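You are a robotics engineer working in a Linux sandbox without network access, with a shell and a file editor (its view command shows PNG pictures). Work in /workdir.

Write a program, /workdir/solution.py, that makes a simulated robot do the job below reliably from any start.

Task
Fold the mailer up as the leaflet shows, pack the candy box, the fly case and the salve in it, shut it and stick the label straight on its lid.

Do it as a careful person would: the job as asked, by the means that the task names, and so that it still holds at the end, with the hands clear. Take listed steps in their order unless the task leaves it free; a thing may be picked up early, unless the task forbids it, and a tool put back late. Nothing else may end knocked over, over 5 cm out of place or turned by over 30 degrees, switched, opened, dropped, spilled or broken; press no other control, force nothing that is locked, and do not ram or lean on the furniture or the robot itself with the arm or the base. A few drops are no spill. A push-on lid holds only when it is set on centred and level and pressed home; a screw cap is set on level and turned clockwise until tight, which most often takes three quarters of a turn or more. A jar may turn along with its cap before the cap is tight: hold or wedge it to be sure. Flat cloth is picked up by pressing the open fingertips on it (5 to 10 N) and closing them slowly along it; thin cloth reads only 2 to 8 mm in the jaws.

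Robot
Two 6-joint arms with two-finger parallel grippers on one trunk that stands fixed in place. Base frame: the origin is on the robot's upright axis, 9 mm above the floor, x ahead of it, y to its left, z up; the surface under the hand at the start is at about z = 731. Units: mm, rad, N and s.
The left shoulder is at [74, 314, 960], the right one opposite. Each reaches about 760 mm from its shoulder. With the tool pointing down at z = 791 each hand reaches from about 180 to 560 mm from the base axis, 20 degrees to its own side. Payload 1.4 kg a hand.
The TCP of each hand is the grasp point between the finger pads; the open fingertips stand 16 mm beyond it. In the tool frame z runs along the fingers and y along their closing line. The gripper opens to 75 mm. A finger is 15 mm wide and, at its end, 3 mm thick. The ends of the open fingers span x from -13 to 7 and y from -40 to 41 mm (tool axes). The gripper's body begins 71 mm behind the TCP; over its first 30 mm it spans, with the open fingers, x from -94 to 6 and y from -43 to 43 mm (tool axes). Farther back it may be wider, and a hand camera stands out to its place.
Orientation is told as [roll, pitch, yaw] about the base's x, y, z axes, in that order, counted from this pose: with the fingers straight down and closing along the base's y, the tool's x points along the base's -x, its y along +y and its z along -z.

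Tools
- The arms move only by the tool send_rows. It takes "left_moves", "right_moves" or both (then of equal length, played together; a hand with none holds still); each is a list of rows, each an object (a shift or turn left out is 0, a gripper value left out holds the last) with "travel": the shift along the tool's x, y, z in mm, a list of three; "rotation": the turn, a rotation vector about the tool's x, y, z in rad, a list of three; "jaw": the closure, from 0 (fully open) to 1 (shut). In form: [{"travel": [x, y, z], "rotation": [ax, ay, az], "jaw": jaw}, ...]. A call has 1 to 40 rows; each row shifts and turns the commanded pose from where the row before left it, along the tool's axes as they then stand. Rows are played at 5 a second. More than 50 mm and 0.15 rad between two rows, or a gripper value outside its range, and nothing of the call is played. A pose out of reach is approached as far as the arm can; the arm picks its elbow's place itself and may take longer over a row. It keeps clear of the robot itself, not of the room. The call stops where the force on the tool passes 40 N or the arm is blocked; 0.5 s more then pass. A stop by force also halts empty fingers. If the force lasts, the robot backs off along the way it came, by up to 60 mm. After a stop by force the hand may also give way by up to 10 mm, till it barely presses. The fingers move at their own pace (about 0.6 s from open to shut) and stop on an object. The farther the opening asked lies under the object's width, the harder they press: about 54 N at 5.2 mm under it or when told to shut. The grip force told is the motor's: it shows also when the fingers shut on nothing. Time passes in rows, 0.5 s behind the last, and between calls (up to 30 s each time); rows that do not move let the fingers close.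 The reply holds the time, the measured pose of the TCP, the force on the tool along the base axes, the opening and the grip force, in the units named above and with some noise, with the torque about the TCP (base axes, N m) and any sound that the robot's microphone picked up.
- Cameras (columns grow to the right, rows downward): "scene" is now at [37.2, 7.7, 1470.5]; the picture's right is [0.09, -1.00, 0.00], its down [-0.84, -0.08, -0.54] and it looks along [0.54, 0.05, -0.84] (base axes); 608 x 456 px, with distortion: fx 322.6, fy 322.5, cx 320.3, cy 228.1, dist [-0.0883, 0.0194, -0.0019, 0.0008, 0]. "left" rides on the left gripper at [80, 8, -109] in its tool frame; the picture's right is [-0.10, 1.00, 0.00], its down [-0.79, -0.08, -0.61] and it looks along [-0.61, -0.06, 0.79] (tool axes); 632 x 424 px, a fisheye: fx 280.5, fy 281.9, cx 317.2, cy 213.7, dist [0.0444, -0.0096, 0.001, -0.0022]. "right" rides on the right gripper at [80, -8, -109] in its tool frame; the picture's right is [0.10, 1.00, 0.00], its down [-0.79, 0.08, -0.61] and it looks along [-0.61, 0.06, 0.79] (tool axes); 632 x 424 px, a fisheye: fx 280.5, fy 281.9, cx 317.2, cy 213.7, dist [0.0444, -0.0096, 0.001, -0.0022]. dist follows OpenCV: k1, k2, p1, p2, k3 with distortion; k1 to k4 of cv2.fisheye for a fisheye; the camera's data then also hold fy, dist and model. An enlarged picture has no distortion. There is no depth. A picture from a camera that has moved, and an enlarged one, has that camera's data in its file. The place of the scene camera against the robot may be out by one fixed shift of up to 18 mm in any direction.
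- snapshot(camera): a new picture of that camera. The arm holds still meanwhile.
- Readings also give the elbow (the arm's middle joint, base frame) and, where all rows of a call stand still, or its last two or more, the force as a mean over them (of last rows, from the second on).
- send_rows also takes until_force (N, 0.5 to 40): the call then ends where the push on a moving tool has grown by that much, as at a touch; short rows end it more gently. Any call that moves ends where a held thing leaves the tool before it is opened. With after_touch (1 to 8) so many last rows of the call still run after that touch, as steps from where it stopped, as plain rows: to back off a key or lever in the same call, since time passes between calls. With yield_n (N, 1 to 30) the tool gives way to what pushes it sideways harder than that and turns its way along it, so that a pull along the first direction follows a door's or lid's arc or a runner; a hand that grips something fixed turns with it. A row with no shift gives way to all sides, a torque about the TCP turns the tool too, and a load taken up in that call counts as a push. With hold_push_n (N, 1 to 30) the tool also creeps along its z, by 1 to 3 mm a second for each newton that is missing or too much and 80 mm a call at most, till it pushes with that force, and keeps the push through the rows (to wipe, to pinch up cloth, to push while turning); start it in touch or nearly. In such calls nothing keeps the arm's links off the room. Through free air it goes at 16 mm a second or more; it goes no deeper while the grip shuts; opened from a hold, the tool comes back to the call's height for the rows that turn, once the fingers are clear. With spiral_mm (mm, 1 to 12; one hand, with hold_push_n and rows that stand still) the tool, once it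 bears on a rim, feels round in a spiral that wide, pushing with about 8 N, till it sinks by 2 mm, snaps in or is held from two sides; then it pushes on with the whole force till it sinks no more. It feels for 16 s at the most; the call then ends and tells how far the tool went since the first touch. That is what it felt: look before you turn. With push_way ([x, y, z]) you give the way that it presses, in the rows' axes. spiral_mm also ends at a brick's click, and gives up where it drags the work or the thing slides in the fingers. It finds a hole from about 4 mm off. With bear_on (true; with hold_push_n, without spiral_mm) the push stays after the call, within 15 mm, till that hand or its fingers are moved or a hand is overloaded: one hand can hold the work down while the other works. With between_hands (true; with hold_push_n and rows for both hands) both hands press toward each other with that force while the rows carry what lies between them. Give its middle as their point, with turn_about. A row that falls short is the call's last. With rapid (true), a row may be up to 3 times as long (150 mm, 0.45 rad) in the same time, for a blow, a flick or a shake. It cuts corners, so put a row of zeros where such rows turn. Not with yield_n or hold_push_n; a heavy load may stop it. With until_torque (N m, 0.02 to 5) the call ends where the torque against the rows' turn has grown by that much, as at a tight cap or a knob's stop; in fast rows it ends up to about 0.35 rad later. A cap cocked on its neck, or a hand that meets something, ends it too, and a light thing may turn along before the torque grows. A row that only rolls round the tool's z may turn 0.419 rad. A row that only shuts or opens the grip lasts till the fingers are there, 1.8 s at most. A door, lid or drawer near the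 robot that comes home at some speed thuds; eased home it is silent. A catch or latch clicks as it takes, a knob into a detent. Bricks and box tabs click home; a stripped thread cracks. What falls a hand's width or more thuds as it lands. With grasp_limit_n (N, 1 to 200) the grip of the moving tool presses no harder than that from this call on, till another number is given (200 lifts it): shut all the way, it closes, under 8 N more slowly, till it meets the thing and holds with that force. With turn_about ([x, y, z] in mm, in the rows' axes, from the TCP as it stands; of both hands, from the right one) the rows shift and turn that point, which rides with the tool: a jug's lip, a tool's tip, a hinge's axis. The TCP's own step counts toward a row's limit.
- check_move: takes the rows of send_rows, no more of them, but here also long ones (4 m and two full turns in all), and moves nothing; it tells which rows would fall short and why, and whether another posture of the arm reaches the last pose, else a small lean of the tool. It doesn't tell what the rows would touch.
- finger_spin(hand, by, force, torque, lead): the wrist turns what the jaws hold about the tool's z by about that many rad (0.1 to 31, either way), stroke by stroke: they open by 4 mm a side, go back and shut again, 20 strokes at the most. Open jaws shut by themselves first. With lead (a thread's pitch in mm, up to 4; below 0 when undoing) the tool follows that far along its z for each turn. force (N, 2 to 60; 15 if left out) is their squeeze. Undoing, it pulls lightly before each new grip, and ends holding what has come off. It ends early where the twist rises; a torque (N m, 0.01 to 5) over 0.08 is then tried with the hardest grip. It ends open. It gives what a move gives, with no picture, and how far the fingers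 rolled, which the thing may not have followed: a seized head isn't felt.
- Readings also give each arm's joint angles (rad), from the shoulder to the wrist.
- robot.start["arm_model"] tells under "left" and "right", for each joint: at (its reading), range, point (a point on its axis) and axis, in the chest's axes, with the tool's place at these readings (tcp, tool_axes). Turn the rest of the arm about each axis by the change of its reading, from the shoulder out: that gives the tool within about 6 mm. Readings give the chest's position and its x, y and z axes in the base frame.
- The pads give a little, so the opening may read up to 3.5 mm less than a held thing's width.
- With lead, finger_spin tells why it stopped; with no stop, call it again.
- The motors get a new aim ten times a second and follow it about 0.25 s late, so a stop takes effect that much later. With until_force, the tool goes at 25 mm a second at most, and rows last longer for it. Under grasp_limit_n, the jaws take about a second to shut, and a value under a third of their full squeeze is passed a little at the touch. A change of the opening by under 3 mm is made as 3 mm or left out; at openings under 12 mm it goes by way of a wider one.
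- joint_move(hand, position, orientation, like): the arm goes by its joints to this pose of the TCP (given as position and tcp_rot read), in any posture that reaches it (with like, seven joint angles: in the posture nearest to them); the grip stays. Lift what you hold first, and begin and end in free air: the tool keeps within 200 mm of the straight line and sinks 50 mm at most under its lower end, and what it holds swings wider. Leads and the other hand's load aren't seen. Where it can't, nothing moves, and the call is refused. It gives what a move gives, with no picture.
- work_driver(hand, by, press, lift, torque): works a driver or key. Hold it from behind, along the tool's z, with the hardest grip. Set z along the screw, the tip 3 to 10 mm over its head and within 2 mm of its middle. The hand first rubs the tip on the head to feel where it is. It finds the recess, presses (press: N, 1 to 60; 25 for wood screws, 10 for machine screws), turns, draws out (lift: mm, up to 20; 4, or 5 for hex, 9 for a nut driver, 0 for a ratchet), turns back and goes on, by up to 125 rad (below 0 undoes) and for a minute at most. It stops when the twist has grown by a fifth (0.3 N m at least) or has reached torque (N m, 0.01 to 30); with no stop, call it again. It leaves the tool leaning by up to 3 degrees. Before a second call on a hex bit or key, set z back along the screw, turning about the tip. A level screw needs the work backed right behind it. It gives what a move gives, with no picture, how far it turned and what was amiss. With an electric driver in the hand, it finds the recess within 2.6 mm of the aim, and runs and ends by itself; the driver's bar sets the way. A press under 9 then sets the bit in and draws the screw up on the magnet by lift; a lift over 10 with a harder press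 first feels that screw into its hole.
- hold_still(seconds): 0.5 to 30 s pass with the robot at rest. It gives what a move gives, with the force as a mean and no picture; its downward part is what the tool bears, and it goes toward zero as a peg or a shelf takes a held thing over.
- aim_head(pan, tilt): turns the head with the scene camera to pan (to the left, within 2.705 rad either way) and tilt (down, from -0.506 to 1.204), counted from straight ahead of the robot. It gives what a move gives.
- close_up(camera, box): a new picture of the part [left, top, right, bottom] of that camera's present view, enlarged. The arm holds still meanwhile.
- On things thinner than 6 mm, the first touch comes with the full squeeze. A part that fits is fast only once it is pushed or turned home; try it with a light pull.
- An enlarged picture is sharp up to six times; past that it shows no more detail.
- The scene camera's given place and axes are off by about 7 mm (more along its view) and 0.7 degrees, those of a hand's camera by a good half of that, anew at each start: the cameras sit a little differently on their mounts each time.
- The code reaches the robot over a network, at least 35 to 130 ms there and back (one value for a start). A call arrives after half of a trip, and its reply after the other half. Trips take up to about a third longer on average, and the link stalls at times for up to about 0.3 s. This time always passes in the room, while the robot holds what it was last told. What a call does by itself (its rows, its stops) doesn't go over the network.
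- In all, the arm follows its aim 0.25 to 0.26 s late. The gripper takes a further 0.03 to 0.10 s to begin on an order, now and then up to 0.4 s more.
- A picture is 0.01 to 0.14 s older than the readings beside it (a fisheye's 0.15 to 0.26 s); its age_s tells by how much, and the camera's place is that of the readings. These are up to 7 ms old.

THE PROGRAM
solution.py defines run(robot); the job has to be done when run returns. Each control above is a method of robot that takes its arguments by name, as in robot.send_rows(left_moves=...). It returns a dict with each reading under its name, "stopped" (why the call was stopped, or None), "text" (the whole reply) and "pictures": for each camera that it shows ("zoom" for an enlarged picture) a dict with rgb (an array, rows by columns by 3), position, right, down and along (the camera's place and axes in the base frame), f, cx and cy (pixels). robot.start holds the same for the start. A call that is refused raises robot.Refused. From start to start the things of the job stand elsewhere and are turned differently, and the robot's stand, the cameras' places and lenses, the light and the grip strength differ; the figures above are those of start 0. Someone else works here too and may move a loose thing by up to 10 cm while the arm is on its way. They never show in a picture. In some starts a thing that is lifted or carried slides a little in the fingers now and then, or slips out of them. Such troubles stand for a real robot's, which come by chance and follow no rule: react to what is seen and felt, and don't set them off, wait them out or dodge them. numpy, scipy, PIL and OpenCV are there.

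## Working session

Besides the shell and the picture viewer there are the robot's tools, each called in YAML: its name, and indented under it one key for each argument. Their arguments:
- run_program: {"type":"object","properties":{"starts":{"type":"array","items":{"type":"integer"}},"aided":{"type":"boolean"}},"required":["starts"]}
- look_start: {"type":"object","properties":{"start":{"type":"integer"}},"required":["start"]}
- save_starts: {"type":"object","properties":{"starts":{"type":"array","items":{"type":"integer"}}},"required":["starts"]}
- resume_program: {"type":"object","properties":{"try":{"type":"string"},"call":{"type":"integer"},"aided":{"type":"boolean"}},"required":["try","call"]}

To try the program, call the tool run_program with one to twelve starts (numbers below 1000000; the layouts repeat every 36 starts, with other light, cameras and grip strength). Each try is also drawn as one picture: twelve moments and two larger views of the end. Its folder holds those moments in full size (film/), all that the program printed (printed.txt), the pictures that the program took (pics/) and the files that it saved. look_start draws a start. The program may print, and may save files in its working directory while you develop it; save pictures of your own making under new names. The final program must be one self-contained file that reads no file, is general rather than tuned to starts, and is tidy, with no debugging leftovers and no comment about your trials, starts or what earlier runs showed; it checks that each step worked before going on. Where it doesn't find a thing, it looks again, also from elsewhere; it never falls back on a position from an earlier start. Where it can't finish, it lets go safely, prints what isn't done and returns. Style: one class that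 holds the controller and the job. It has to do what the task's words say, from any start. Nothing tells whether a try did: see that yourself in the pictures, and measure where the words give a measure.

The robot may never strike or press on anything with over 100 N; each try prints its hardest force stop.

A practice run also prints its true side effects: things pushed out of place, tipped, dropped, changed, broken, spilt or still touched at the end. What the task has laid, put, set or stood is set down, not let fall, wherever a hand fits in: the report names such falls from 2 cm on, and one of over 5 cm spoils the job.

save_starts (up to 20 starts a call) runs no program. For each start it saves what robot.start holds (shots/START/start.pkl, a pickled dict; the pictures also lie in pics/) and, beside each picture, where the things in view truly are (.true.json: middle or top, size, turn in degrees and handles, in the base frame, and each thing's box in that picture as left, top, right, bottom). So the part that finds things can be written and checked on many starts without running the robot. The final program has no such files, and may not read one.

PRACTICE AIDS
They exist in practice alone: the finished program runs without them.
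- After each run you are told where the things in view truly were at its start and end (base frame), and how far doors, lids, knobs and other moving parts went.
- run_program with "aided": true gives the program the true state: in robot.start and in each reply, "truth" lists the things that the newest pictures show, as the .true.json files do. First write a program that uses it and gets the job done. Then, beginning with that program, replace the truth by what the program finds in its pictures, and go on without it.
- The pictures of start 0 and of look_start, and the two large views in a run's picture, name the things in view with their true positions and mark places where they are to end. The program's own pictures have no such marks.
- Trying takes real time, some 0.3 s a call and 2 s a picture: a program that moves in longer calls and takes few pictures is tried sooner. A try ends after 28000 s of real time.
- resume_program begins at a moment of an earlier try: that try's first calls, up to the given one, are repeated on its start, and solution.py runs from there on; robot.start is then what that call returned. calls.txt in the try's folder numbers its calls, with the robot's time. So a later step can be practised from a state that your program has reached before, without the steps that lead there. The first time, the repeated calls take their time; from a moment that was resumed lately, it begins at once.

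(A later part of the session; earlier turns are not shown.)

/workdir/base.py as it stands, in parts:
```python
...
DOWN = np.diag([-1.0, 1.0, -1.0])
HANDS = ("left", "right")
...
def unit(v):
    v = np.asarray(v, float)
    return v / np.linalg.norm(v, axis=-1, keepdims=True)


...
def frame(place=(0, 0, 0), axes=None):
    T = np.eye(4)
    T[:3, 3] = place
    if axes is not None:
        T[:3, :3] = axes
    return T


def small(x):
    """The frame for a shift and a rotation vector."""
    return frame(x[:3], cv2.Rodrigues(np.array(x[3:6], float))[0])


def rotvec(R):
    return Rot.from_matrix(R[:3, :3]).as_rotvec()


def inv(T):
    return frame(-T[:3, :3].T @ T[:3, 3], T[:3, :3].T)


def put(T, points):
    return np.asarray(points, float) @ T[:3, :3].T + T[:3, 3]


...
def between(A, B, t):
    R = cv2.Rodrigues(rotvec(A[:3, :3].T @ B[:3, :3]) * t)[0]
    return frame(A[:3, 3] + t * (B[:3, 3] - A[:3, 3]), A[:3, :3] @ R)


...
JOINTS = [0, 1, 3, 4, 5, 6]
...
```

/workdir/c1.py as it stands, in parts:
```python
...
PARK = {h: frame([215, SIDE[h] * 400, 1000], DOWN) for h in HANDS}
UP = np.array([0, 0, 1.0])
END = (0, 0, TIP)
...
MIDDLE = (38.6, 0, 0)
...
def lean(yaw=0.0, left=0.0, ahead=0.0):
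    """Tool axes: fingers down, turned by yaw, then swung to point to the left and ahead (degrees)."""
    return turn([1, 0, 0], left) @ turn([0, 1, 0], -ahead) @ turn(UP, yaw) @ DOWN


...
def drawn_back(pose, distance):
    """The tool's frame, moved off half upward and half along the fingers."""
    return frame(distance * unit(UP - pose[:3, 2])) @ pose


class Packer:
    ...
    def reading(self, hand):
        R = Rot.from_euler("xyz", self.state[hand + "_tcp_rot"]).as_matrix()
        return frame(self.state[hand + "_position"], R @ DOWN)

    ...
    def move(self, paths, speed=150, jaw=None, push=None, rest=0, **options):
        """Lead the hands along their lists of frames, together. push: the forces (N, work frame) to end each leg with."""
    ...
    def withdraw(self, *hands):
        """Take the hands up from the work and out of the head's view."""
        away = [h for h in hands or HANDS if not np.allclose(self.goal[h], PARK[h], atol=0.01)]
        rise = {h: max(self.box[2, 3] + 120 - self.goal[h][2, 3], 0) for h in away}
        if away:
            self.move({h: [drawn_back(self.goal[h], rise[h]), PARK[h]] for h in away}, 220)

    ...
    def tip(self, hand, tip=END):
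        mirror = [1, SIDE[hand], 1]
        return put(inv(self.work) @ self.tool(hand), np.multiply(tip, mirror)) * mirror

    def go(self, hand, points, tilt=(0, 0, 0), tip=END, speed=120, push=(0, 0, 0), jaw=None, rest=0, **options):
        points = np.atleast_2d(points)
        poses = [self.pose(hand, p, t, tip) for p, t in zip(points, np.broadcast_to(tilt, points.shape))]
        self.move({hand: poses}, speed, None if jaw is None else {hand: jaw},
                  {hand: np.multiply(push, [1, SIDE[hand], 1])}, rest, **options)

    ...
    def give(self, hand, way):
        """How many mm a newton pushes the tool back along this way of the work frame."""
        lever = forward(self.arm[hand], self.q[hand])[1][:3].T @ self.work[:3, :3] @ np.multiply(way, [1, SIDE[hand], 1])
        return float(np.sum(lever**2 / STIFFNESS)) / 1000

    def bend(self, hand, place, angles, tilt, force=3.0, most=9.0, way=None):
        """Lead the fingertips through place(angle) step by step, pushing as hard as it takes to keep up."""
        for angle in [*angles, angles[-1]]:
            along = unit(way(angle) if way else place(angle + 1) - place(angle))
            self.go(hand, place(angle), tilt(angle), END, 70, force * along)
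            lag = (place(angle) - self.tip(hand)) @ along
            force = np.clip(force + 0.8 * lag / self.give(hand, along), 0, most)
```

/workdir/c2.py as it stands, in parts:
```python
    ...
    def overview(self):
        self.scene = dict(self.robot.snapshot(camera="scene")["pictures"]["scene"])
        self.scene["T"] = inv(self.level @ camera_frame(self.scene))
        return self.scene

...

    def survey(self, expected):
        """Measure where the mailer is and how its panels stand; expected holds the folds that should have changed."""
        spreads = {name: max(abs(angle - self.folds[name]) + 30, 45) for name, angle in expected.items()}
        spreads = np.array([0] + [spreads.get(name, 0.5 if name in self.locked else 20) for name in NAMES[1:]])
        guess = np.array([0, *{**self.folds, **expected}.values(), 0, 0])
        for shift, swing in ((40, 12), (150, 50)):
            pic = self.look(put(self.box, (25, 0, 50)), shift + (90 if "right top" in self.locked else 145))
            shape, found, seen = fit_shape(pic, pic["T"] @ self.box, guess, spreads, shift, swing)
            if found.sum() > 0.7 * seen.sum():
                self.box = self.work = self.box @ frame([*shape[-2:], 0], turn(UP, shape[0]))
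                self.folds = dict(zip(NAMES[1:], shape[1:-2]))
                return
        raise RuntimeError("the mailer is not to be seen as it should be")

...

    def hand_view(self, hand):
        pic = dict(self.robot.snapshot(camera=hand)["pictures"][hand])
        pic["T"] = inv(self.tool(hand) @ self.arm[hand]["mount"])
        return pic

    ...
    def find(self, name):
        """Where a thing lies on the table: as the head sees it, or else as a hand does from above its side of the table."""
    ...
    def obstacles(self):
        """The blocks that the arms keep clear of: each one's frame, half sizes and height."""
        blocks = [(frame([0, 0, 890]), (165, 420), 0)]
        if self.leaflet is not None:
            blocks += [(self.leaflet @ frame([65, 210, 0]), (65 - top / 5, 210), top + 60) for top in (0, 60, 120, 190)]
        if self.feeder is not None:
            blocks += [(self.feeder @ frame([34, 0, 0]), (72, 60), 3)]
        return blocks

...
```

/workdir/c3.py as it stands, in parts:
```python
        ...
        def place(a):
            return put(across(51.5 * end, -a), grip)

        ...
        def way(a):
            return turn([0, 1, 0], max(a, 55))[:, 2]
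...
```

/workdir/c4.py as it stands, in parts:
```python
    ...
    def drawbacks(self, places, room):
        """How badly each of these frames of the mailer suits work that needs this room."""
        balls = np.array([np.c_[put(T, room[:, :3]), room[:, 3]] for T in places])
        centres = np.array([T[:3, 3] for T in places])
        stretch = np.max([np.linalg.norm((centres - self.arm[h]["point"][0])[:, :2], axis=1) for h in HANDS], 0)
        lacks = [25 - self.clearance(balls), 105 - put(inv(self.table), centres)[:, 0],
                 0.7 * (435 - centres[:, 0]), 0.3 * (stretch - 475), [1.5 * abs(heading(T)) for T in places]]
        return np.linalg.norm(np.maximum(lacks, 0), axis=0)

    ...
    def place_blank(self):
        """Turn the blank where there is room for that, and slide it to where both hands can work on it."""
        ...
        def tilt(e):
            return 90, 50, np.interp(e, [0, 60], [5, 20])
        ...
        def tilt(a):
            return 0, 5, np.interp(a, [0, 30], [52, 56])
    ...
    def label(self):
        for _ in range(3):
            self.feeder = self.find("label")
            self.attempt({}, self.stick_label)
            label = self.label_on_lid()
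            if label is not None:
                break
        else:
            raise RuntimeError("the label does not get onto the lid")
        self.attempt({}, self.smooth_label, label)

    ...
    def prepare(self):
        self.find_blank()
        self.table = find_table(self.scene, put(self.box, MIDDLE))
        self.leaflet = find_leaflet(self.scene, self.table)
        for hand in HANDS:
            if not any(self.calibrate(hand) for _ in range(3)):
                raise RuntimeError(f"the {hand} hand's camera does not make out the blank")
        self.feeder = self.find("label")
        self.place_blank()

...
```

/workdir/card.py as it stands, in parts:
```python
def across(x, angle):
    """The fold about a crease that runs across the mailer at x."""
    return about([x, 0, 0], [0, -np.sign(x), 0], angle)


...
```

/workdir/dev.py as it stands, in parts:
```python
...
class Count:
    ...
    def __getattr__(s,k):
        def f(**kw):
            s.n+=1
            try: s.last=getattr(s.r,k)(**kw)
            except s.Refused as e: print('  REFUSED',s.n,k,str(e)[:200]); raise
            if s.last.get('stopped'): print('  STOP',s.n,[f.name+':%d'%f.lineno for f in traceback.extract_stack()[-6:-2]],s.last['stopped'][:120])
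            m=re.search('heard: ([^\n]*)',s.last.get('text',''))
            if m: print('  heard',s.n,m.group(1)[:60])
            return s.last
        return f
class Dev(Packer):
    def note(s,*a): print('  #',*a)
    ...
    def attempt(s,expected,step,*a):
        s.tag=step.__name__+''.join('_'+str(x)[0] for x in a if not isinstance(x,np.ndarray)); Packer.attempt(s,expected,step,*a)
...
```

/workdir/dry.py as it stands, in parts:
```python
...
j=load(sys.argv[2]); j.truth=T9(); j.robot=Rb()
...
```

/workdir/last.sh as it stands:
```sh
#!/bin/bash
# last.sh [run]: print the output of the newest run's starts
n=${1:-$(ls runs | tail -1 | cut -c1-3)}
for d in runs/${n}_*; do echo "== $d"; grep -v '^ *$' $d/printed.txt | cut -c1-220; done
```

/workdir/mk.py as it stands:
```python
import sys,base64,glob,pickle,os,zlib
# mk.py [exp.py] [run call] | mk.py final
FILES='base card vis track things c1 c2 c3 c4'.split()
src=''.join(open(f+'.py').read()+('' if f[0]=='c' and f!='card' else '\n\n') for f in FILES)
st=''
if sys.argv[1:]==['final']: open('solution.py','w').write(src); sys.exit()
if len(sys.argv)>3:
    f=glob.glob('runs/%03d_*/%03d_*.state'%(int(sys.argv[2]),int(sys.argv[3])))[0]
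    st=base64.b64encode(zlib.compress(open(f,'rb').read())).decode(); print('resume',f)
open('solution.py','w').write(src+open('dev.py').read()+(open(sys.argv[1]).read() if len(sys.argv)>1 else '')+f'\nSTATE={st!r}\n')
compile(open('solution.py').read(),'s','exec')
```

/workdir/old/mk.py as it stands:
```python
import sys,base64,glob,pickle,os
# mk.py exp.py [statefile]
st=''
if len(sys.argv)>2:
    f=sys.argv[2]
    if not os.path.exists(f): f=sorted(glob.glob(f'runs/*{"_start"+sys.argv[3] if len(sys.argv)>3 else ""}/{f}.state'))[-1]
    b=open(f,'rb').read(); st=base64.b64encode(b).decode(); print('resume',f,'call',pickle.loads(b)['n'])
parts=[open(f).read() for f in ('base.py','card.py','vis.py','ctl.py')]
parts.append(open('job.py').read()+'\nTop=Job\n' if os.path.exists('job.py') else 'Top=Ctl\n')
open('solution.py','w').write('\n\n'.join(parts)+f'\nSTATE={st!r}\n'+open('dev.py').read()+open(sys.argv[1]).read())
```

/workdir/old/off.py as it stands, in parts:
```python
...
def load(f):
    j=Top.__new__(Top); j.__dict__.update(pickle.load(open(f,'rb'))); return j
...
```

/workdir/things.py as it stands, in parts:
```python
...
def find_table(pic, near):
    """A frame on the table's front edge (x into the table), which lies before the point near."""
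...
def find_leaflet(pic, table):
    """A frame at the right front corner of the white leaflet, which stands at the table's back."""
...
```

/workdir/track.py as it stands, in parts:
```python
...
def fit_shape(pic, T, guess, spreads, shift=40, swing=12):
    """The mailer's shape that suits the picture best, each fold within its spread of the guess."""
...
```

```bash
cd /workdir && ls runs/078_start29 | head -40; sed -n '82,92p' runs/078_start29/calls.txt | cut -c1-400; grep -rhi "short\|kept clear\|not reach" runs/*/printed.txt | cut -c1-300 | head; grep -n "def play" -A45 old/ctl.py | head -70
```

```text
028_look.state
050_look.state
064_slide.state
077_raise_inner_l.state
090_crease_wall_-.state
103_crease_wall_-.state
111_crease_wall_1.state
124_crease_wall_1.state
calls.txt
film
film.png
pics
printed.txt
solution.py
trace.txt
v_028_look.pkl
v_028_look.png
v_050_look.pkl
v_050_look.png
v_064_slide.pkl
v_064_slide.png
v_077_raise_inner_l.pkl
v_077_raise_inner_l.png
v_090_crease_wall_-.pkl
v_090_crease_wall_-.png
v_103_crease_wall_-.pkl
v_103_crease_wall_-.png
v_111_crease_wall_1.pkl
v_111_crease_wall_1.png
v_124_crease_wall_1.pkl
v_124_crease_wall_1.png
v_146_bend_front.pkl
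v_146_bend_front.png
82 117.3 s send_rows
83 119.1 s send_rows
84 122.0 s send_rows
85 123.5 s send_rows
86 126.0 s send_rows
87 127.5 s send_rows
88 128.9 s send_rows
89 132.5 s send_rows
90 132.6 s close_up
91 136.6 s send_rows
92 138.2 s send_rows
left hand would fall short: row 3, 4 (row 3: the arm would meet the robot's body; short by 5.0 mm and 0.0 rad; no clear posture reaches the last pose from here; it does with the tool turned by [-0.192, 0.105, -0.14] rad about the base axes)
left hand out of reach, approached as far as the arm can: row 3 (row 3: the arm would meet the robot's body; short by 4.0 mm and 0.0 rad)
  ! left hand out of reach, approached as far as the arm can: row 1 (row 1: the arm would meet the robot's body; short by 5.0 mm and 0.052 rad)
  ! left hand out of reach, approached as far as the arm can: row 2 (row 2: the arm would meet the robot's body; short by 3.0 mm and 0.0 rad)
  ! left hand out of reach, approached as far as the arm can: row 1 (row 1: the arm would meet the robot's body; short by 6.0 mm and 0.017 rad)
  ! left hand out of reach, approached as far as the arm can: row 4 (row 4: the arm would meet the robot's body; short by 4.0 mm and 0.0 rad)
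  ! left hand out of reach, approached as far as the arm can: row 2 (row 2: the arm would meet the robot's body; short by 3.0 mm and 0.0 rad)
  ! left hand out of reach, approached as far as the arm can: row 1 (row 1: the arm would meet the robot's body; short by 14.0 mm and 0.035 rad)
  ! right hand out of reach, approached as far as the arm can: row 1 (row 1: the arm would meet the robot's body; short by 18.0 mm and 0.052 rad)
87:    def play(self, plan, jaw, rest=0, **options):
88-        """Send the rows that lead through the planned poses; go on where card merely slid off a finger."""
89-        for _ in range(6):
90-            rows, origins = {h: [] for h in plan}, []
91-            for index, poses in enumerate(zip(*plan.values())):
92-                gaps = [inv(self.sent[h]) @ T for h, T in zip(plan, poses)]
93-                parts = 1 + int(max(max(np.linalg.norm(D[:3, 3]) / 49, np.linalg.norm(rotvec(D)) / 0.148) for D in gaps))
94-                origins += [index] * parts
95-                for h, T in zip(plan, poses):
96-                    for left in range(parts, 0, -1):
97-                        step = between(self.sent[h], T, 1 / left)
98-                        D, self.sent[h] = inv(self.sent[h]) @ step, step
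99-                        rows[h].append({"travel": D[:3, 3].tolist(), "rotation": rotvec(D).tolist()})
100-            for h, opening in jaw.items():
101-                rows[h][0]["jaw"] = float(np.clip(1 - opening / 75, 0, 1))
102-            rows = {h + "_moves": r + [{}] * rest for h, r in rows.items()}
103-            origins += origins[-1:] * rest
104-            for first in range(0, len(origins), 40):
105-                self.state = self.robot.send_rows(**{key: r[first:first + 40] for key, r in rows.items()}, **options)
106-                for l in self.state['text'].split('\n'):
107-                    if not l.startswith(('left_','right_','left joints','right joints','clock','chest','head')): print('  !',l)
108-                self.clicks += "heard: click" in self.state["text"]
109-                if self.state["stopped"]:
110-                    break
111-            else:
112-                return
113-            why = self.state["stopped"]
114-            print('  forces',[self.state[h+'_wrist_force'] for h in HANDS])
115-            plan = {h: plan.get(h, [self.sent[h]] * (origins[-1] + 1)) for h in HANDS}
116-            self.sent = {h: self.reading(h) for h in HANDS}
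117-            if "left the tool" not in why:
118-                break
119-            row = first + int(re.search(r"row (\d+)|$", why).group(1) or 1)
120-            plan = {h: poses[origins[min(row, len(origins)) - 1]:] for h, poses in plan.items()}
121-        raise Trouble("a move was stopped: " + why)
122-
123-    def settle(self, *hands, within=1.2):
124-        """Take out what friction has left between the goal and the tool, in free air."""
125-        for _ in range(4):
126-            off = [h for h in hands if np.linalg.norm(self.tool(h)[:3, 3] - self.goal[h][:3, 3]) > within]
127-            if not off:
128-                return
129-            for h in off:
130-                gap = self.q[h] - self.motors(h)
131-                back = (gap * self.way[h] < 0) & (np.abs(gap) > 0.0015)
132-                self.trim[h] = np.where(back, 0, self.trim[h] + 0.8 * gap)
```

```bash
cd /workdir && python3 - <<'EOF'
s=open('dev.py').read()
s=s.replace('''            m=re.search('heard: ([^\\n]*)',s.last.get('text',''))
            if m: print('  heard',s.n,m.group(1)[:60])
''','''            for l in s.last.get('text','').split('\\n') if k in('send_rows','hold_still','joint_move') else ():
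                if not l.startswith(('left_','right_','left joints','right joints','clock','chest','head','stopped','truth')): print('  !',s.n,l[:200])
''')
open('dev.py','w').write(s)
EOF
cat > e.py <<'EOF'
def probe(j,h,T,d,n=36):
    D=inv(j.sent[h])@T; rows=[dict(travel=D[:3,3].tolist(),rotation=rotvec(D).tolist())]+[dict(travel=(T[:3,:3].T@d).tolist())]*n
    return j.robot.check_move(**{h+'_moves':rows})['text']
def exp(j):
    out=[]
    j.move({'left':frame([215,560,1000],DOWN)})
    for y in (0,-120,-200,-280,-360,-440,-520):
        for z in (700,745,790,830,870):
            for t in ((0,0,0),(0,0,40),(0,0,65),(90,0,55),(90,40,30)):
                T=frame([460,y,z],lean(*t)); d=np.array([-8.,0,0])
                out.append((y,z,t,T,d,probe(j,'right',T,d,38)))
    pickle.dump((j.arm,out),open('probe.pkl','wb'))
    j.withdraw()
    j.attempt({'front':25},j.crease_wall,-1)
EOF
python3 - <<'EOF'
s=open('/workdir/mk.py').read()
s=s.replace("'runs/%03d_*/%03d_*.state'%(int(sys.argv[2]),int(sys.argv[3]))","'runs/%s/%03d_*.state'%(sys.argv[2],int(sys.argv[3]))")
open('/workdir/mk.py','w').write(s)
EOF
python3 mk.py e.py 078_start29 77
```

```text
resume runs/078_start29/077_raise_inner_l.state
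```

resume_program:
  try: "078_start29"
  call: 77
  aided: true

```text
start 29: the program ran to its end; ended at 150 s after 190 calls; force stops 0; side effects: none; picture: runs/079_start29/film.png
truly, at the start (base frame, mm): mailer middle [408.0, -18.0, 734.0], turned -73.0 degrees; candy box middle [336.0, 391.0, 741.0], turned 1.0 degrees; mailer inside top [412.0, -16.0, 735.0], turned -73.0 degrees; fly case middle [482.0, 298.0, 741.0], turned -116.0 degrees; salve middle [434.0, 437.0, 741.0], turned -89.0 degrees; label middle [574.0, -238.0, 807.0], turned -118.0 degrees; mailer left inner wall middle [354.0, 161.0, 734.0], turned to -0.0 degrees (shut 90.0, open 0.0); mailer left wall top middle [363.0, 131.0, 734.0], turned to -0.0 degrees (shut 90.0, open 0.0); mailer left outer wall middle [372.0, 100.0, 734.0], turned to -0.0 degrees (shut 90.0, open 0.0); mailer left front ear middle [300.0, 67.0, 734.0], turned to -0.0 degrees (shut 90.0, open 0.0); mailer left back ear middle [451.0, 113.0, 734.0], turned to 0.0 degrees (shut 90.0, open 0.0); mailer left lid wing middle [531.0, 128.0, 734.0], turned to 0.0 degrees (shut 90.0, open 0.0); mailer right front ear middle [365.0, -148.0, 734.0], turned to -0.0 degrees (shut 90.0, open 0.0); mailer right inner wall middle [462.0, -196.0, 734.0], turned to -0.0 degrees (shut 90.0, open 0.0); mailer right wall top middle [453.0, -166.0, 734.0], turned to -0.0 degrees (shut 90.0, open 0.0); mailer front wall middle [331.0, -41.0, 734.0], turned to 0.0 degrees (shut 90.0, open 0.0)
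truly, at the end (base frame, mm): mailer middle [420.0, -14.0, 734.0], turned -83.0 degrees; candy box middle [336.0, 391.0, 741.0], turned 1.0 degrees; mailer inside top [424.0, -13.0, 735.0], turned -83.0 degrees; fly case middle [482.0, 298.0, 741.0], turned -116.0 degrees; salve middle [434.0, 437.0, 741.0], turned -89.0 degrees; label middle [574.0, -238.0, 807.0], turned -118.0 degrees; mailer left inner wall middle [401.0, 151.0, 762.0], turned to 69.5 degrees (shut 90.0, open 0.0); mailer left wall top middle [402.0, 140.0, 734.0], turned to 4.1 degrees (shut 90.0, open 0.0); mailer right front ear middle [355.0, -135.0, 739.0], turned to -0.1 degrees (shut 90.0, open 0.0); mailer left front ear middle [329.0, 89.0, 739.0], turned to 0.0 degrees (shut 90.0, open 0.0); mailer left outer wall middle [406.0, 108.0, 734.0], turned to 0.5 degrees (shut 90.0, open 0.0); mailer right inner wall middle [441.0, -199.0, 734.0], turned to 0.1 degrees (shut 90.0, open 0.0); mailer right wall top middle [438.0, -168.0, 734.0], turned to 0.1 degrees (shut 90.0, open 0.0); mailer right outer wall middle [434.0, -136.0, 734.0], turned to 0.2 degrees (shut 90.0, open 0.0); mailer left back ear middle [485.0, 107.0, 734.0], turned to 0.3 degrees (shut 90.0, open 0.0); mailer leaflet middle [648.0, 451.0, 865.0], turned -84.0 degrees
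truly, parts that move: mailer left inner wall turns from 90 (shut) to 0 (open) degrees: -0 at the start, -0 to 124.1 on the way, 69.5 at the end; mailer left wall top turns from 90 (shut) to 0 (open) degrees: -0 at the start, -0 to 18.2 on the way, 4.1 at the end; mailer left outer wall turns from 90 (shut) to 0 (open) degrees: -0 at the start, -5.1 to 4.4 on the way, 0.5 at the end; mailer left front ear turns from 90 (shut) to 0 (open) degrees: -0 at the start, -0 to -0 on the way, 0 at the end; mailer left back ear turns from 90 (shut) to 0 (open) degrees: 0 at the start, 0 to 0.3 on the way, 0.3 at the end; mailer left lid wing turns from 90 (shut) to 0 (open) degrees: 0 at the start, 0 to 0 on the way, 0 at the end; mailer right front ear turns from 90 (shut) to 0 (open) degrees: -0 at the start, -0.1 to -0 on the way, -0.1 at the end; mailer right inner wall turns from 90 (shut) to 0 (open) degrees: -0 at the start, -0 to 0.1 on the way, 0.1 at the end
```

```bash
cd /workdir && ./last.sh; cat > t.py <<'EOF'
exec(open('off.py').read())
arm,out=pickle.load(open(glob.glob('runs/079*/probe.pkl')[0],'rb'))
print(out[0][-1][:400])
import collections
tab=collections.defaultdict(list)
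for y,z,t,T,d,text in out:
    m=re.search(r'\(row (\d+): ([^;]*);',text)
    tab[t,z].append('%4d%s'%(460-8*(int(m.group(1))-1),'B' if 'body' in m.group(2) else m.group(2)[4]) if m else '   - ')
for k in sorted(tab): print(k,*tab[k])
EOF
python3 t.py
```

```text
== runs/079_start29
  ! 261 left hand out of reach, approached as far as the arm can: row 11 (row 11: the arm would meet the robot's body; short by 4.0 mm and 0.07 rad)
  ! 266 left hand out of reach, approached as far as the arm can: row 14 (row 14: joint 4 at its end (1 is at the shoulder); short by 27.0 mm and 0.035 rad)
[267 crease_wall_-] 149s F~11 Lt=4~1 | err -0,-0,-0.3 at 437,-16,7
right hand would fall short: row 26, 27, 28, 29, 30, 31, 32, 33, 34, 35, 36, 37, 38, 39 (row 26: the arm would meet the robot's body; short by 7.0 mm and 0.0 rad; no clear posture reaches the last pose from here)
((0, 0, 0), 700)  260B  260B  260B  260B  260B    -     - 
((0, 0, 0), 745)  252B  252B  252B  252B  252B  164B    - 
((0, 0, 0), 790)  460a  164B  164B  196B  172B  164B    - 
((0, 0, 0), 830)  460t  164B  164B  220B  164B  164B    - 
((0, 0, 0), 870)  460t  164B  164B  212B  164B    -     - 
((0, 0, 40), 700)  268B  268B  268B  268B  268B  268B    - 
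((0, 0, 40), 745)  308B  308B  308B  308B  308B  228B    - 
((0, 0, 40), 790)  316B  316B  316B  316B  316B  212B    - 
((0, 0, 40), 830)  316B  308B  316B  316B  316B  188B    - 
((0, 0, 40), 870)  156B  156B  196B  260B  236B    -     - 
((0, 0, 65), 700)  364B  380B  428t  460t  444t  388t  340B
((0, 0, 65), 745)  324B  356B  388t  420t  412t  364B    - 
((0, 0, 65), 790)  300B  300B  316t  364t  348t  260B    - 
((0, 0, 65), 830)  316B  316B  316t  356t  340t  236B    - 
((0, 0, 65), 870)  316B  316B  316B  332t  316t  156t    - 
((90, 0, 55), 700)  356B  372B  388B  404t  420t  388B  372t
((90, 0, 55), 745)  332B  348B  372B  388B  388t  380B  372t
((90, 0, 55), 790)  300B  300B  300B  332t  348t  308t  372t
((90, 0, 55), 830)  252B  252B  252B  340t  356t  308t  372t
((90, 0, 55), 870)    -   156B  228B  316t  332t  292t  372t
((90, 40, 30), 700)  308B  316B  316B  276B  276t  372t  460t
((90, 40, 30), 745)  252B  252B  284t  260t  276t  372t  460t
((90, 40, 30), 790)  236B  236t  284t  252t  276t  372t  460t
((90, 40, 30), 830)  220B  220B  252t  228B  276t  372t  460t
((90, 40, 30), 870)  156B  156B  204B  212B  276t  372t  460t
```

```bash
cd /workdir && cat runs/079_start29/trace.txt; cat >> t.py <<'EOF'
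print(set(re.sub(r'[\d.]+','#',re.search(r'\(row (\d+): ([^;]*);',o[-1]).group(2)) for o in out if '(row' in o[-1]))
print(arm['right']['range'])
for f in ('runs/078_start29/077_raise_inner_l.state','runs/078_start29/090_crease_wall_-.state'):
    d=pickle.load(open(f,'rb')); np.set_printoptions(precision=2)
    for h in HANDS: print(h,d['q'][h],np.array(d['state'][h+'_joint angles'])[JOINTS],d['sent'][h][:3,3],d['state'][h+'_position'])
EOF
python3 t.py | tail -12
```

```text
78 exp:2 L -149,595,243 e -2,2,-0 F -2,-4,-3 w0.0 | 
254 withdraw:5 L -166,434,244 e -1,-0,1 F 1,2,1 w0.0 | 
255 crease_wall:10 R -77,39,102 e 0,2,-2 F -4,2,-1 w0.0 | 
256 crease_wall:10 R -73,1,8 e -1,1,1 F 0,-0,2 w0.0 | 
257 crease_wall:10 R -73,-4,8 e -1,-4,7 F -1,-0,25 w0.0 | 
258 crease_wall:11 L -28,182,122 e -1,1,0 F -6,3,-0 w55.4 | 
259 crease_wall:11 L -19,162,31 e -2,1,-1 F -2,1,1 w55.4 | 
260 crease_wall:12 L -19,158,31 e -2,-3,-1 F -2,1,1 w2.2 | Lt=8 Li=81
261 crease_wall:13 L -46,157,51 e 12,-4,4 F 4,-0,2 w2.2 | F=39 Lo=4 Li=78 Ro=5 x=396 z=766 tilt=40
262 crease_wall:14 L -25,159,40 e 8,-2,-3 F -5,0,-1 w2.2 | F=10 Ro=2 x=407 z=742 tilt=10
263 crease_wall:15 R -56,11,69 e -1,1,-1 F -1,0,-2 w0.0 | F=12 Li=79
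264 crease_wall:16 L -1,156,44 e 16,-5,12 F -3,1,6 w2.2 | B=8 Lo=-5 Lt=4 Li=90 Ro=1 x=422 y=-14 z=750 yaw=7 tilt=13
265 crease_wall:17 L -11,159,27 e 6,-2,-5 F -2,1,1 w49.7 | B=-0 Lo=0 Li=70 x=420 z=734 tilt=0
266 withdraw:5 L -72,370,223 e 92,-65,-20 F 2,0,0 w49.7  R -220,309,222 e 30,-52,-21 F -2,-1,-2 w0.0 | 
((90, 40, 30), 870)  156B  156B  204B  212B  276t  372t  460t
{"the arm can't take that pose from this posture", 'joint #, # at its end (# is at the shoulder)', "the arm would meet the robot's body", 'joint # at its end (# is at the shoulder)'}
[[-2.6  3. ]
 [-1.5  2.1]
 [ 0.5  3.1]
 [-1.5  1.5]
 [ 0.   3.1]
 [-2.1  2.1]]
left [-0.54 -0.25  1.99  1.38  1.55 -0.46] [-0.54 -0.24  2.    1.38  1.55 -0.46] [198.23 404.64 992.47] [198.3, 403.0, 990.3]
right [-0.51 -0.28  2.01  1.37  1.57 -0.56] [-0.5  -0.29  2.02  1.36  1.57 -0.55] [ 196.3  -405.49  996.29] [197.9, -402.4, 990.8]
left [-0.54 -0.25  1.99  1.38  1.55 -0.46] [-0.21  0.3   1.58  1.52  1.56 -0.09] [198.09 403.18 996.29] [298.4, 351.9, 974.3]
right [-0.51 -0.28  2.01  1.37  1.57 -0.56] [-0.26 -0.33  2.12  1.26  1.45 -0.53] [ 196.92 -405.82  993.2 ] [222.3, -345.6, 969.5]
```

```bash
cd /workdir && cat > sub.py <<'EOF'
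def sub(f,*pairs):
    s=open(f).read()
    for a,b in zip(pairs[::2],pairs[1::2]):
        assert s.count(a)==1,(f,a,s.count(a))
        s=s.replace(a,b)
    open(f,'w').write(s)
def method(f,name,text):
    import re
    s=open(f).read()
    m=re.search(r'^( *)def %s\(.*?(?=\n\n+\1\S|\n\n\n|\n*\Z)'%name,s,re.S|re.M)
    open(f,'w').write(s[:m.start()]+text.strip('\n')+s[m.end():])
EOF
python3 - <<'EOF'
from sub import *
method('c1.py','play','''
    def play(self, plan, jaw, rest=0, **options):
        """Send the rows that lead through the planned poses; go on where something merely left the fingers."""
        count = len(next(iter(plan.values()))) + rest
        poses = [{h: plan[h][min(k, len(plan[h]) - 1)] if h in plan else self.sent[h] for h in HANDS} for k in range(count)]
        hands, slips = list(plan), 0
        while poses:
            rows, trail = {h: [] for h in hands}, []
            for index, aims in enumerate(poses):
                gaps = [inv(self.sent[h]) @ aims[h] for h in hands]
                parts = 1 + int(max(max(np.linalg.norm(D[:3, 3]) / 49, np.linalg.norm(rotvec(D)) / 0.148) for D in gaps))
                for left in range(parts, 0, -1):
                    before, self.sent = self.sent, {h: between(self.sent[h], aims[h], 1 / left) for h in HANDS}
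                    trail.append((index, self.sent))
                    for h in hands:
                        D = inv(before[h]) @ self.sent[h]
                        rows[h].append({"travel": D[:3, 3].tolist(), "rotation": rotvec(D).tolist()})
            for h, opening in jaw.items():
                rows[h][0]["jaw"] = float(np.clip(1 - opening / 75, 0, 1))
            try:
                self.state = self.robot.send_rows(**{h + "_moves": r[:40] for h, r in rows.items()}, **options)
            except self.robot.Refused as refusal:
                self.state = {**self.state, "stopped": str(refusal), "text": ""}
            self.clicks += "heard: click" in self.state["text"]
            why = self.state["stopped"] or "".join(re.findall(r".*out of reach.*", self.state["text"]))
            played = min(int(re.search(r"row (\\d+)|$", why).group(1) or 40), len(trail))
            index, self.sent = trail[played - 1]
            if self.state["stopped"]:
                self.sent = {h: self.reading(h) for h in HANDS}
            if why:
                self.adrift, hands, slips = True, HANDS, slips + 1
                if slips > 5 or "left the tool" not in why:
                    raise RuntimeError("a move was cut short: " + why)
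            poses = poses[index:] if why or played < len(trail) else []
''')
sub('c1.py','''[drawn_back(self.goal[h], rise[h]), PARK[h]]''','''[frame(10 * UP) @ self.goal[h], drawn_back(self.goal[h], rise[h]), PARK[h]]''',
'''max(self.box[2, 3] + 120 - self.goal[h][2, 3], 0)''','''max(self.box[2, 3] + 120 - self.goal[h][2, 3], 20)''')
method('c1.py','bend','''
    def bend(self, hand, place, angles, tilt, force=3.0, most=9.0, way=None):
        """Lead the fingertips through place(angle) step by step, pushing as hard as it takes to keep up."""
        least = 0.7 * force
        for angle in [*angles, *[angles[-1]] * 3]:
            along = unit(way(angle) if way else place(angle + 1) - place(angle))
            self.go(hand, place(angle), tilt(angle), END, 70, force * along)
            lag = (place(angle) - self.tip(hand)) @ along
            if angle == angles[-1] and (lag < 3 or force == most):
                return
            force = np.clip(force + 0.8 * lag / self.give(hand, along), least, most)
''')
sub('c2.py','''        for shift, swing in ((40, 12), (150, 50)):''','''        # While the back wall is low, the lid's weight may tip the base up.
        tips = {0} | {a for a in (self.folds["back"], expected.get("back", 0)) if 8 < a < 33}
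        for shift, swing in ((40, 12), (150, 50)):''',
'''            shape, found, seen = fit_shape(pic, pic["T"] @ self.box, guess, spreads, shift, swing)
''','''            fits = [fit_shape(pic, pic["T"] @ self.box @ across(51.5, -tip), guess, spreads, shift, swing) for tip in tips]
            shape, found, seen = max(fits, key=lambda fit: fit[1].sum())
''',
'''blocks = [(frame([0, 0, 890]), (165, 420), 0)]''','''blocks = [(frame([0, 0, 880]), (155, 440), 0)]''',
'''    def hand_view(self''','''    def recentre(self):
        """Shift the world, which the head's camera has set, to where the two arms have it."""
        point = self.box[:3, 3]
        shift = frame(point - np.mean([put(small(arm["error"][0]), point) for arm in self.arm.values()], 0))
        self.note('recentre', shift[:3, 3], self.truth.get('mailer', {}).get('centre', point) - point)
        self.level, self.box = shift @ self.level, shift @ self.box
        self.W = shift @ self.__dict__.get('W', shift)
        for h in HANDS:
            self.arm[h]["error"][0, :3] += shift[:3, 3]
            self.goal[h] = shift @ self.goal[h]

    def hand_view(self''')
sub('c4.py','''        self.feeder = self.find("label")
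        self.place_blank()''','''        self.recentre()
        self.find_room()
        self.feeder = self.find("label")
        self.place_blank()''','''        self.table = find_table(self.scene, put(self.box, MIDDLE))
        self.leaflet = find_leaflet(self.scene, self.table)
''','''        self.find_room()
''','0.7 * (435 - centres[:, 0])','1.2 * (440 - centres[:, 0])')
sub('c2.py','''    def survey(self''','''    def find_room(self):
        self.table = find_table(self.overview(), put(self.box, MIDDLE))
        self.leaflet = find_leaflet(self.scene, self.table)

    def survey(self''')
EOF
python3 mk.py
```

```text
(no output)
```

run_program:
  starts: [9,0]
  aided: true

```text
start 9: the program ran to its end; ended at 1224 s after 668 calls; force stops 0; side effects: none; picture: runs/080_start9/film.png
truly, at the start (base frame, mm): mailer middle [466.0, -45.0, 741.0], turned -86.0 degrees; candy box middle [498.0, 421.0, 748.0], turned 57.0 degrees; mailer inside top [470.0, -44.0, 742.0], turned -86.0 degrees; fly case middle [532.0, 279.0, 748.0], turned 175.0 degrees; salve middle [419.0, 302.0, 748.0], turned 92.0 degrees; label middle [478.0, -323.0, 814.0], turned -120.0 degrees; mailer left inner wall middle [454.0, 141.0, 741.0], turned to -0.0 degrees (shut 90.0, open 0.0); mailer left front ear middle [380.0, 62.0, 741.0], turned to -0.0 degrees (shut 90.0, open 0.0); mailer left wall top middle [456.0, 110.0, 741.0], turned to -0.0 degrees (shut 90.0, open 0.0); mailer left outer wall middle [458.0, 78.0, 741.0], turned to -0.0 degrees (shut 90.0, open 0.0); label feeder middle [517.0, -345.0, 777.0], turned -120.0 degrees; mailer left back ear middle [538.0, 73.0, 741.0], turned to 0.0 degrees (shut 90.0, open 0.0); mailer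 front wall middle [386.0, -50.0, 741.0], turned to 0.0 degrees (shut 90.0, open 0.0); mailer right inner wall middle [479.0, -230.0, 741.0], turned to -0.0 degrees (shut 90.0, open 0.0); mailer right front ear middle [395.0, -162.0, 741.0], turned to -0.0 degrees (shut 90.0, open 0.0); mailer left lid wing middle [619.0, 69.0, 741.0], turned to 0.0 degrees (shut 90.0, open 0.0)
truly, at the end (base frame, mm): mailer middle [441.0, 29.0, 741.0], turned -85.0 degrees; candy box middle [456.0, 1.0, 751.0], turned -85.0 degrees; mailer inside top [445.0, 30.0, 742.0], turned -85.0 degrees; fly case middle [445.0, 30.0, 768.0], turned 94.0 degrees; salve middle [449.0, 70.0, 751.0], turned 34.0 degrees; label middle [478.0, -323.0, 814.0], turned -120.0 degrees; label feeder middle [517.0, -345.0, 777.0], turned -120.0 degrees; mailer left wall top middle [433.0, 119.0, 799.0], turned to 80.3 degrees (shut 90.0, open 0.0); mailer left lid wing middle [465.0, 112.0, 849.0], turned to 93.7 degrees (shut 90.0, open 0.0); mailer left front ear middle [404.0, 117.0, 768.0], turned to 89.4 degrees (shut 90.0, open 0.0); mailer left outer wall middle [433.0, 123.0, 770.0], turned to 89.6 degrees (shut 90.0, open 0.0); mailer left inner wall middle [434.0, 116.0, 772.0], turned to 98.9 degrees (shut 90.0, open 0.0)
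truly, parts that move: mailer left inner wall turns from 90 (shut) to 0 (open) degrees: -0 at the start, -0 to 134.5 on the way, 98.9 at the end; mailer left front ear turns from 90 (shut) to 0 (open) degrees: -0 at the start, -28.4 to 155.8 on the way, 89.4 at the end; mailer left wall top turns from 90 (shut) to 0 (open) degrees: -0 at the start, -0.1 to 92.2 on the way, 80.3 at the end; mailer left outer wall turns from 90 (shut) to 0 (open) degrees: -0 at the start, -0 to 90.5 on the way, 89.6 at the end; mailer left back ear turns from 90 (shut) to 0 (open) degrees: 0 at the start, -36.4 to 147.6 on the way, 89.5 at the end; mailer front wall turns from 90 (shut) to 0 (open) degrees: 0 at the start, 0 to 147.1 on the way, 89.5 at the end; mailer right inner wall turns from 90 (shut) to 0 (open) degrees: -0 at the start, -0.1 to 132 on the way, 93 at the end; mailer right front ear turns from 90 (shut) to 0 (open) degrees: -0 at the start, -28.4 to 164.7 on the way, 89.4 at the end

start 0: the program ran to its end; ended at 1158 s after 660 calls; force stops 0; side effects: none; picture: runs/080_start0/film.png
truly, at the start (base frame, mm): mailer middle [456.0, 27.0, 733.0], turned -88.0 degrees; candy box middle [550.0, 343.0, 740.0], turned -52.0 degrees; mailer inside top [460.0, 27.0, 734.0], turned -88.0 degrees; fly case middle [601.0, 231.0, 740.0], turned 12.0 degrees; salve middle [554.0, 446.0, 740.0], turned 72.0 degrees; label middle [427.0, -286.0, 807.0], turned -68.0 degrees; mailer right front ear middle [381.0, -88.0, 733.0], turned to -0.0 degrees (shut 90.0, open 0.0); mailer front wall middle [376.0, 24.0, 733.0], turned to 0.0 degrees (shut 90.0, open 0.0); mailer right outer wall middle [461.0, -95.0, 733.0], turned to -0.0 degrees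 (shut 90.0, open 0.0); mailer left front ear middle [373.0, 136.0, 733.0], turned to -0.0 degrees (shut 90.0, open 0.0); mailer right wall top middle [462.0, -128.0, 733.0], turned to -0.0 degrees (shut 90.0, open 0.0); mailer right inner wall middle [463.0, -159.0, 733.0], turned to -0.0 degrees (shut 90.0, open 0.0); mailer left outer wall middle [451.0, 150.0, 733.0], turned to -0.0 degrees (shut 90.0, open 0.0); mailer right back ear middle [539.0, -82.0, 733.0], turned to 0.0 degrees (shut 90.0, open 0.0); label feeder middle [470.0, -269.0, 769.0], turned -68.0 degrees; mailer back wall middle [537.0, 30.0, 733.0], turned to -0.0 degrees (shut 90.0, open 0.0)
truly, at the end (base frame, mm): mailer middle [469.0, 2.0, 733.0], turned -81.0 degrees; candy box middle [483.0, -22.0, 743.0], turned -78.0 degrees; mailer inside top [473.0, 2.0, 734.0], turned -81.0 degrees; fly case middle [468.0, 3.0, 760.0], turned -81.0 degrees; salve middle [472.0, 42.0, 743.0], turned 36.0 degrees; label middle [427.0, -286.0, 807.0], turned -68.0 degrees; label feeder middle [470.0, -269.0, 769.0], turned -68.0 degrees; mailer left lid wing middle [483.0, 86.0, 839.0], turned to 91.9 degrees (shut 90.0, open 0.0); mailer left wall top middle [454.0, 91.0, 791.0], turned to 80.2 degrees (shut 90.0, open 0.0)
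truly, parts that move: mailer right front ear turns from 90 (shut) to 0 (open) degrees: -0 at the start, -28.2 to 161.8 on the way, 89.4 at the end; mailer front wall turns from 90 (shut) to 0 (open) degrees: 0 at the start, 0 to 147.1 on the way, 89.5 at the end; mailer right outer wall turns from 90 (shut) to 0 (open) degrees: -0 at the start, -0 to 90.5 on the way, 89.5 at the end; mailer left front ear turns from 90 (shut) to 0 (open) degrees: -0 at the start, -28.2 to 157.5 on the way, 89.4 at the end; mailer right wall top turns from 90 (shut) to 0 (open) degrees: -0 at the start, -0 to 91.7 on the way, 87 at the end; mailer right inner wall turns from 90 (shut) to 0 (open) degrees: -0 at the start, -0 to 131.3 on the way, 92.3 at the end; mailer left outer wall turns from 90 (shut) to 0 (open) degrees: -0 at the start, -0 to 90.5 on the way, 89.6 at the end; mailer right back ear turns from 90 (shut) to 0 (open) degrees: 0 at the start, -56.5 to 151.9 on the way, 89.4 at the end
```

```bash
cd /workdir && ./last.sh
```

```text
== runs/080_start0
[29 look] 32s | err 0,-0,-0.0 at 448,2,2
  # left cal 10 [-1.2 -0.5  0.3 -0.2] 0.52 0.1
[51 look] 62s | err -0,0,0.0 at 448,2,2
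  # right cal 10 [-0.8 -0.7  1.  -0.2] 0.54 0.1
  # recentre [  7.6  23.  -26.3] [  7.8  25.  -17.4]
[66 slide] 77s | err -0,-0,-0.3 at 443,29,2
[79 raise_inner_l] 109s Lt=7~1 Li=70~77 | err -0,0,-0.3 at 444,29,2
[92 crease_wall_-] 139s F~25 | err -0,-1,-0.0 at 447,31,2
[105 crease_wall_1] 168s B~19 | err -0,0,-0.1 at 445,34,2
[126 bend_front] 206s F~90 Lfe=-13~-11 Rfe=-13~-13 | err -0,-0,-0.0 tilt21 at 450,34,2
[141 lift_back] 238s B~37 lid~8 | err 1,0,-0.6 at 448,35,4
[167 bend_back] 290s F~71 B~93 Lbe~-25 Rbe~-25 | err 0,-0,0.2 at 447,32,3
[184 fold_ear_l_1] 322s B~77 lid~-2 Lbe~46 Lt=4~1 | err 1,-0,0.2 at 454,28,-1
[201 fold_ear_l_1] 354s Lbe~89 Li=68~73 | err 0,-0,0.2 at 452,28,1
[218 fold_ear_l_-] 385s F~78 Lfe=91~92 | err 0,-1,0.2 at 452,28,1
[232 nudge_walls_l] 416s F~87 B~88 | err 1,0,-0.1 at 453,29,2
[251 pull_side_l] 447s Lo=46~45 Li=25~28 | err 1,-1,-0.3 at 454,29,2
[268 roll_side_l] 478s Lfe=89~91 Lo=52~50 Lt=29~44 Li=71~57 | err 1,-0,-0.2 at 455,30,2
[284 crease_top_l] 514s Lt=53~50 Li=64~70 | err 1,-1,-0.2 at 455,29,2
  ! 303 heard: click
[309 seat_tab_l] 554s Lbe~79 Lo=90~90 Lt=79~94 Li=100~100 | err 1,-1,-0.1 at 456,29,2
[320 press_top_l] 571s Lt=88~96 Li=91~98 | err 0,-0,-0.4 at 456,30,2
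[327 shift] 584s F=88~89 Lbe=89~90 Lt=86~90 Li=93~90 | err 0,-1,0.2 at 436,102,-5
[340 raise_inner_r] 616s Ri~73 | err 1,-1,-0.4 at 437,102,-5
[357 fold_ear_r_1] 647s Rbe~89 | err 1,-1,-0.2 at 437,103,-7
[375 fold_ear_r_-] 678s Rfe~97 | err 1,-1,-0.8 at 439,103,-8
[394 pull_side_r] 708s Ro~44 Ri~32 | err 1,-1,-0.3 at 441,103,-8
[411 roll_side_r] 738s Ro~51 Rt~37 Ri~63 | err 1,-1,0.0 at 443,104,-9
[425 crease_top_r] 772s Rt~52 | err 1,-1,0.1 at 445,104,-9
  ! 458 heard: click
[464 seat_tab_r] 836s Rfe~86 Ro~90 Rt~86 Ri~100 | err 1,-0,-0.3 at 447,104,-9
[473 press_top_r] 850s | err 1,-0,-0.3 at 447,104,-9
[480 shift] 864s Ri~90 | err -0,-0,-0.1 at 484,2,5
  # hand sees candy box [ 1.1 -0.3] -1
[502 pack_c] 893s | err 0,0,-0.1 at 472,2,7
  # hand sees salve [1.2 0. ] -135
[523 pack_s] 922s Lt=84~90 | err 0,0,-0.5 at 467,3,9
[533 drag_f] 936s | err 0,1,-0.5 at 467,3,9
  # hand sees fly case [2.3 1.3] 0
[555 pack_f] 966s | err 0,0,-0.5 at 467,3,9
[579 fold_wing_l] 1004s Lw=92~87 | err 0,-0,-0.3 at 467,4,9
[602 fold_wing_r] 1043s Rw~90 | err 1,-0,-0.3 at 468,4,9
[621 fold_tuck] 1080s B~95 lid~5 tuck~30 Lt=82~90 | err 0,0,-0.1 at 468,2,9
[640 fold_tuck] 1118s tuck~48 | err 1,-0,0.0 at 469,0,9
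[659 fold_tuck] 1156s Lt=80~90 | err 0,-1,0.0 at 469,-0,9
Stopped, as the mailer's tuck stays at 48 degrees. Not done: shutting the lid, sticking the label on.
== runs/080_start9
[29 look] 33s | err 0,0,0.0 at 470,-46,4
  # left cal 9 [-1.2 -0.4  0.8 -0.5] 0.49 1.0
[51 look] 63s | err -0,-0,-0.0 at 470,-46,4
  # right cal 10 [-1.2 -1.   0.7 -0.1] 0.65 0.1
  # recentre [-5.  -1.4 -0.1] [-4.5  1.4  7. ]
[66 slide] 80s | err -0,-1,0.6 at 452,-10,2
[72 slide] 92s | err 0,-0,-0.3 at 449,-3,1
[85 raise_inner_l] 124s Lt=5~3 Li=71~76 | err 0,-0,-0.3 at 449,-3,1
[98 crease_wall_-] 156s F~23 | err 1,-0,-0.3 at 451,-2,1
[111 crease_wall_1] 185s B~17 | err -0,0,-0.4 at 449,-0,1
[132 bend_front] 225s F~91 B~11 lid~7 Lfe=-13~-11 Rfe=-13~-12 | err 2,-1,-0.2 tilt20 at 456,-1,1
[147 lift_back] 258s B~28 lid~16 tuck~-8 | err 0,-0,0.3 at 452,1,3
[162 lift_back] 290s Rw~6 | err 0,0,0.0 at 452,2,4
[176 lift_back] 321s B~34 | err -0,-0,0.5 at 453,2,4
[202 bend_back] 375s F~75 B~93 lid~2 tuck~0 Lbe~-22 Rbe~-22 | err 1,-0,-0.0 at 452,-1,4
[219 fold_ear_l_1] 408s B~80 Lbe~51 Lt=3~4 Rt=-0~9 Rw~-0 | err -0,0,0.5 at 456,-3,1
[236 fold_ear_l_1] 440s Lbe~87 Li=63~69 Rt=-0~10 | err 1,-0,0.1 at 457,-3,1
[253 fold_ear_l_-] 472s Lfe=91~93 Rt=-0~10 | err -0,-0,0.2 at 457,-3,1
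[267 nudge_walls_l] 504s F~86 B~89 Rt=-0~11 | err 1,-1,-0.3 at 457,-2,2
[286 pull_side_l] 536s Lo=45~43 Li=28~34 Rt=-0~11 | err 1,-0,-0.2 at 458,-3,2
[303 roll_side_l] 567s Lfe=89~92 Lbe~95 Lo=52~50 Lt=28~50 Li=72~52 Rt=-0~11 | err -0,-0,-0.1 at 458,-3,2
[319 crease_top_l] 605s Lt=52~46 Li=65~75 Rt=-0~11 | err 0,-0,-0.1 at 458,-3,2
  ! 339 heard: click
[345 seat_tab_l] 648s Lbe~88 Lo~91 Lt=79~91 Li~101 Rt=-0~12 | err 0,-1,-0.1 at 459,-3,2
[357 press_top_l] 665s Lbe~80 Lt=88~93 Rt=-0~12 | err 1,-1,-0.2 at 459,-3,2
[364 shift] 678s Lbe=89~90 Lo=90~90 Lt=87~90 Li=93~90 | err -1,-1,0.6 at 445,27,5
[377 raise_inner_r] 710s Ri=68~65 | err -0,-1,-0.3 at 446,29,4
[394 fold_ear_r_1] 744s Rbe~85 | err -0,-1,0.6 at 451,32,6
[412 fold_ear_r_-] 777s Rfe~99 | err -0,-1,0.5 at 453,33,5
[431 pull_side_r] 809s Ro~43 Rt=5~14 Ri=25~21 | err -0,-1,0.2 at 456,34,5
[448 roll_side_r] 841s Ro~50 Rt~50 Ri~50 | err -0,-1,-0.1 at 457,34,5
[465 crease_top_r] 880s Ri~74 | err -1,-0,0.5 at 458,36,3
  ! 486 heard: click
[492 seat_tab_r] 924s Ro~91 Rt~105 Ri~88 | err -0,-1,0.3 at 460,36,3
[501 press_top_r] 940s Rt~95 Ri~98 | err -0,-1,0.3 at 460,36,3
  # hand sees candy box [2.1 3.4] 0
[520 pack_c] 971s Rfe~90 Ri~90 | err -1,-0,-0.3 at 451,35,2
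  # hand sees salve [-0.9  1.6] 45
[543 pack_s] 1002s | err -0,-0,-0.1 at 445,36,4
  # hand sees fly case [1.3 0.1] 0
[563 pack_f] 1031s | err 0,-0,-0.4 at 441,30,6
[587 fold_wing_l] 1070s Lw=94~96 | err -1,-0,0.5 at 441,33,6
[610 fold_wing_r] 1110s Lt=85~90 Li=95~90 Rw~95 | err 0,-0,-0.1 at 441,31,5
[629 fold_tuck] 1147s tuck~50 Li=96~90 | err 0,-1,-0.3 at 441,30,5
[648 fold_tuck] 1184s Lt=82~90 | err -0,0,0.2 at 441,28,5
[667 fold_tuck] 1222s Lt=80~90 Li=99~90 | err -0,0,-0.2 at 441,27,4
Stopped, as the mailer's tuck stays at 48 degrees. Not done: shutting the lid, sticking the label on.
```

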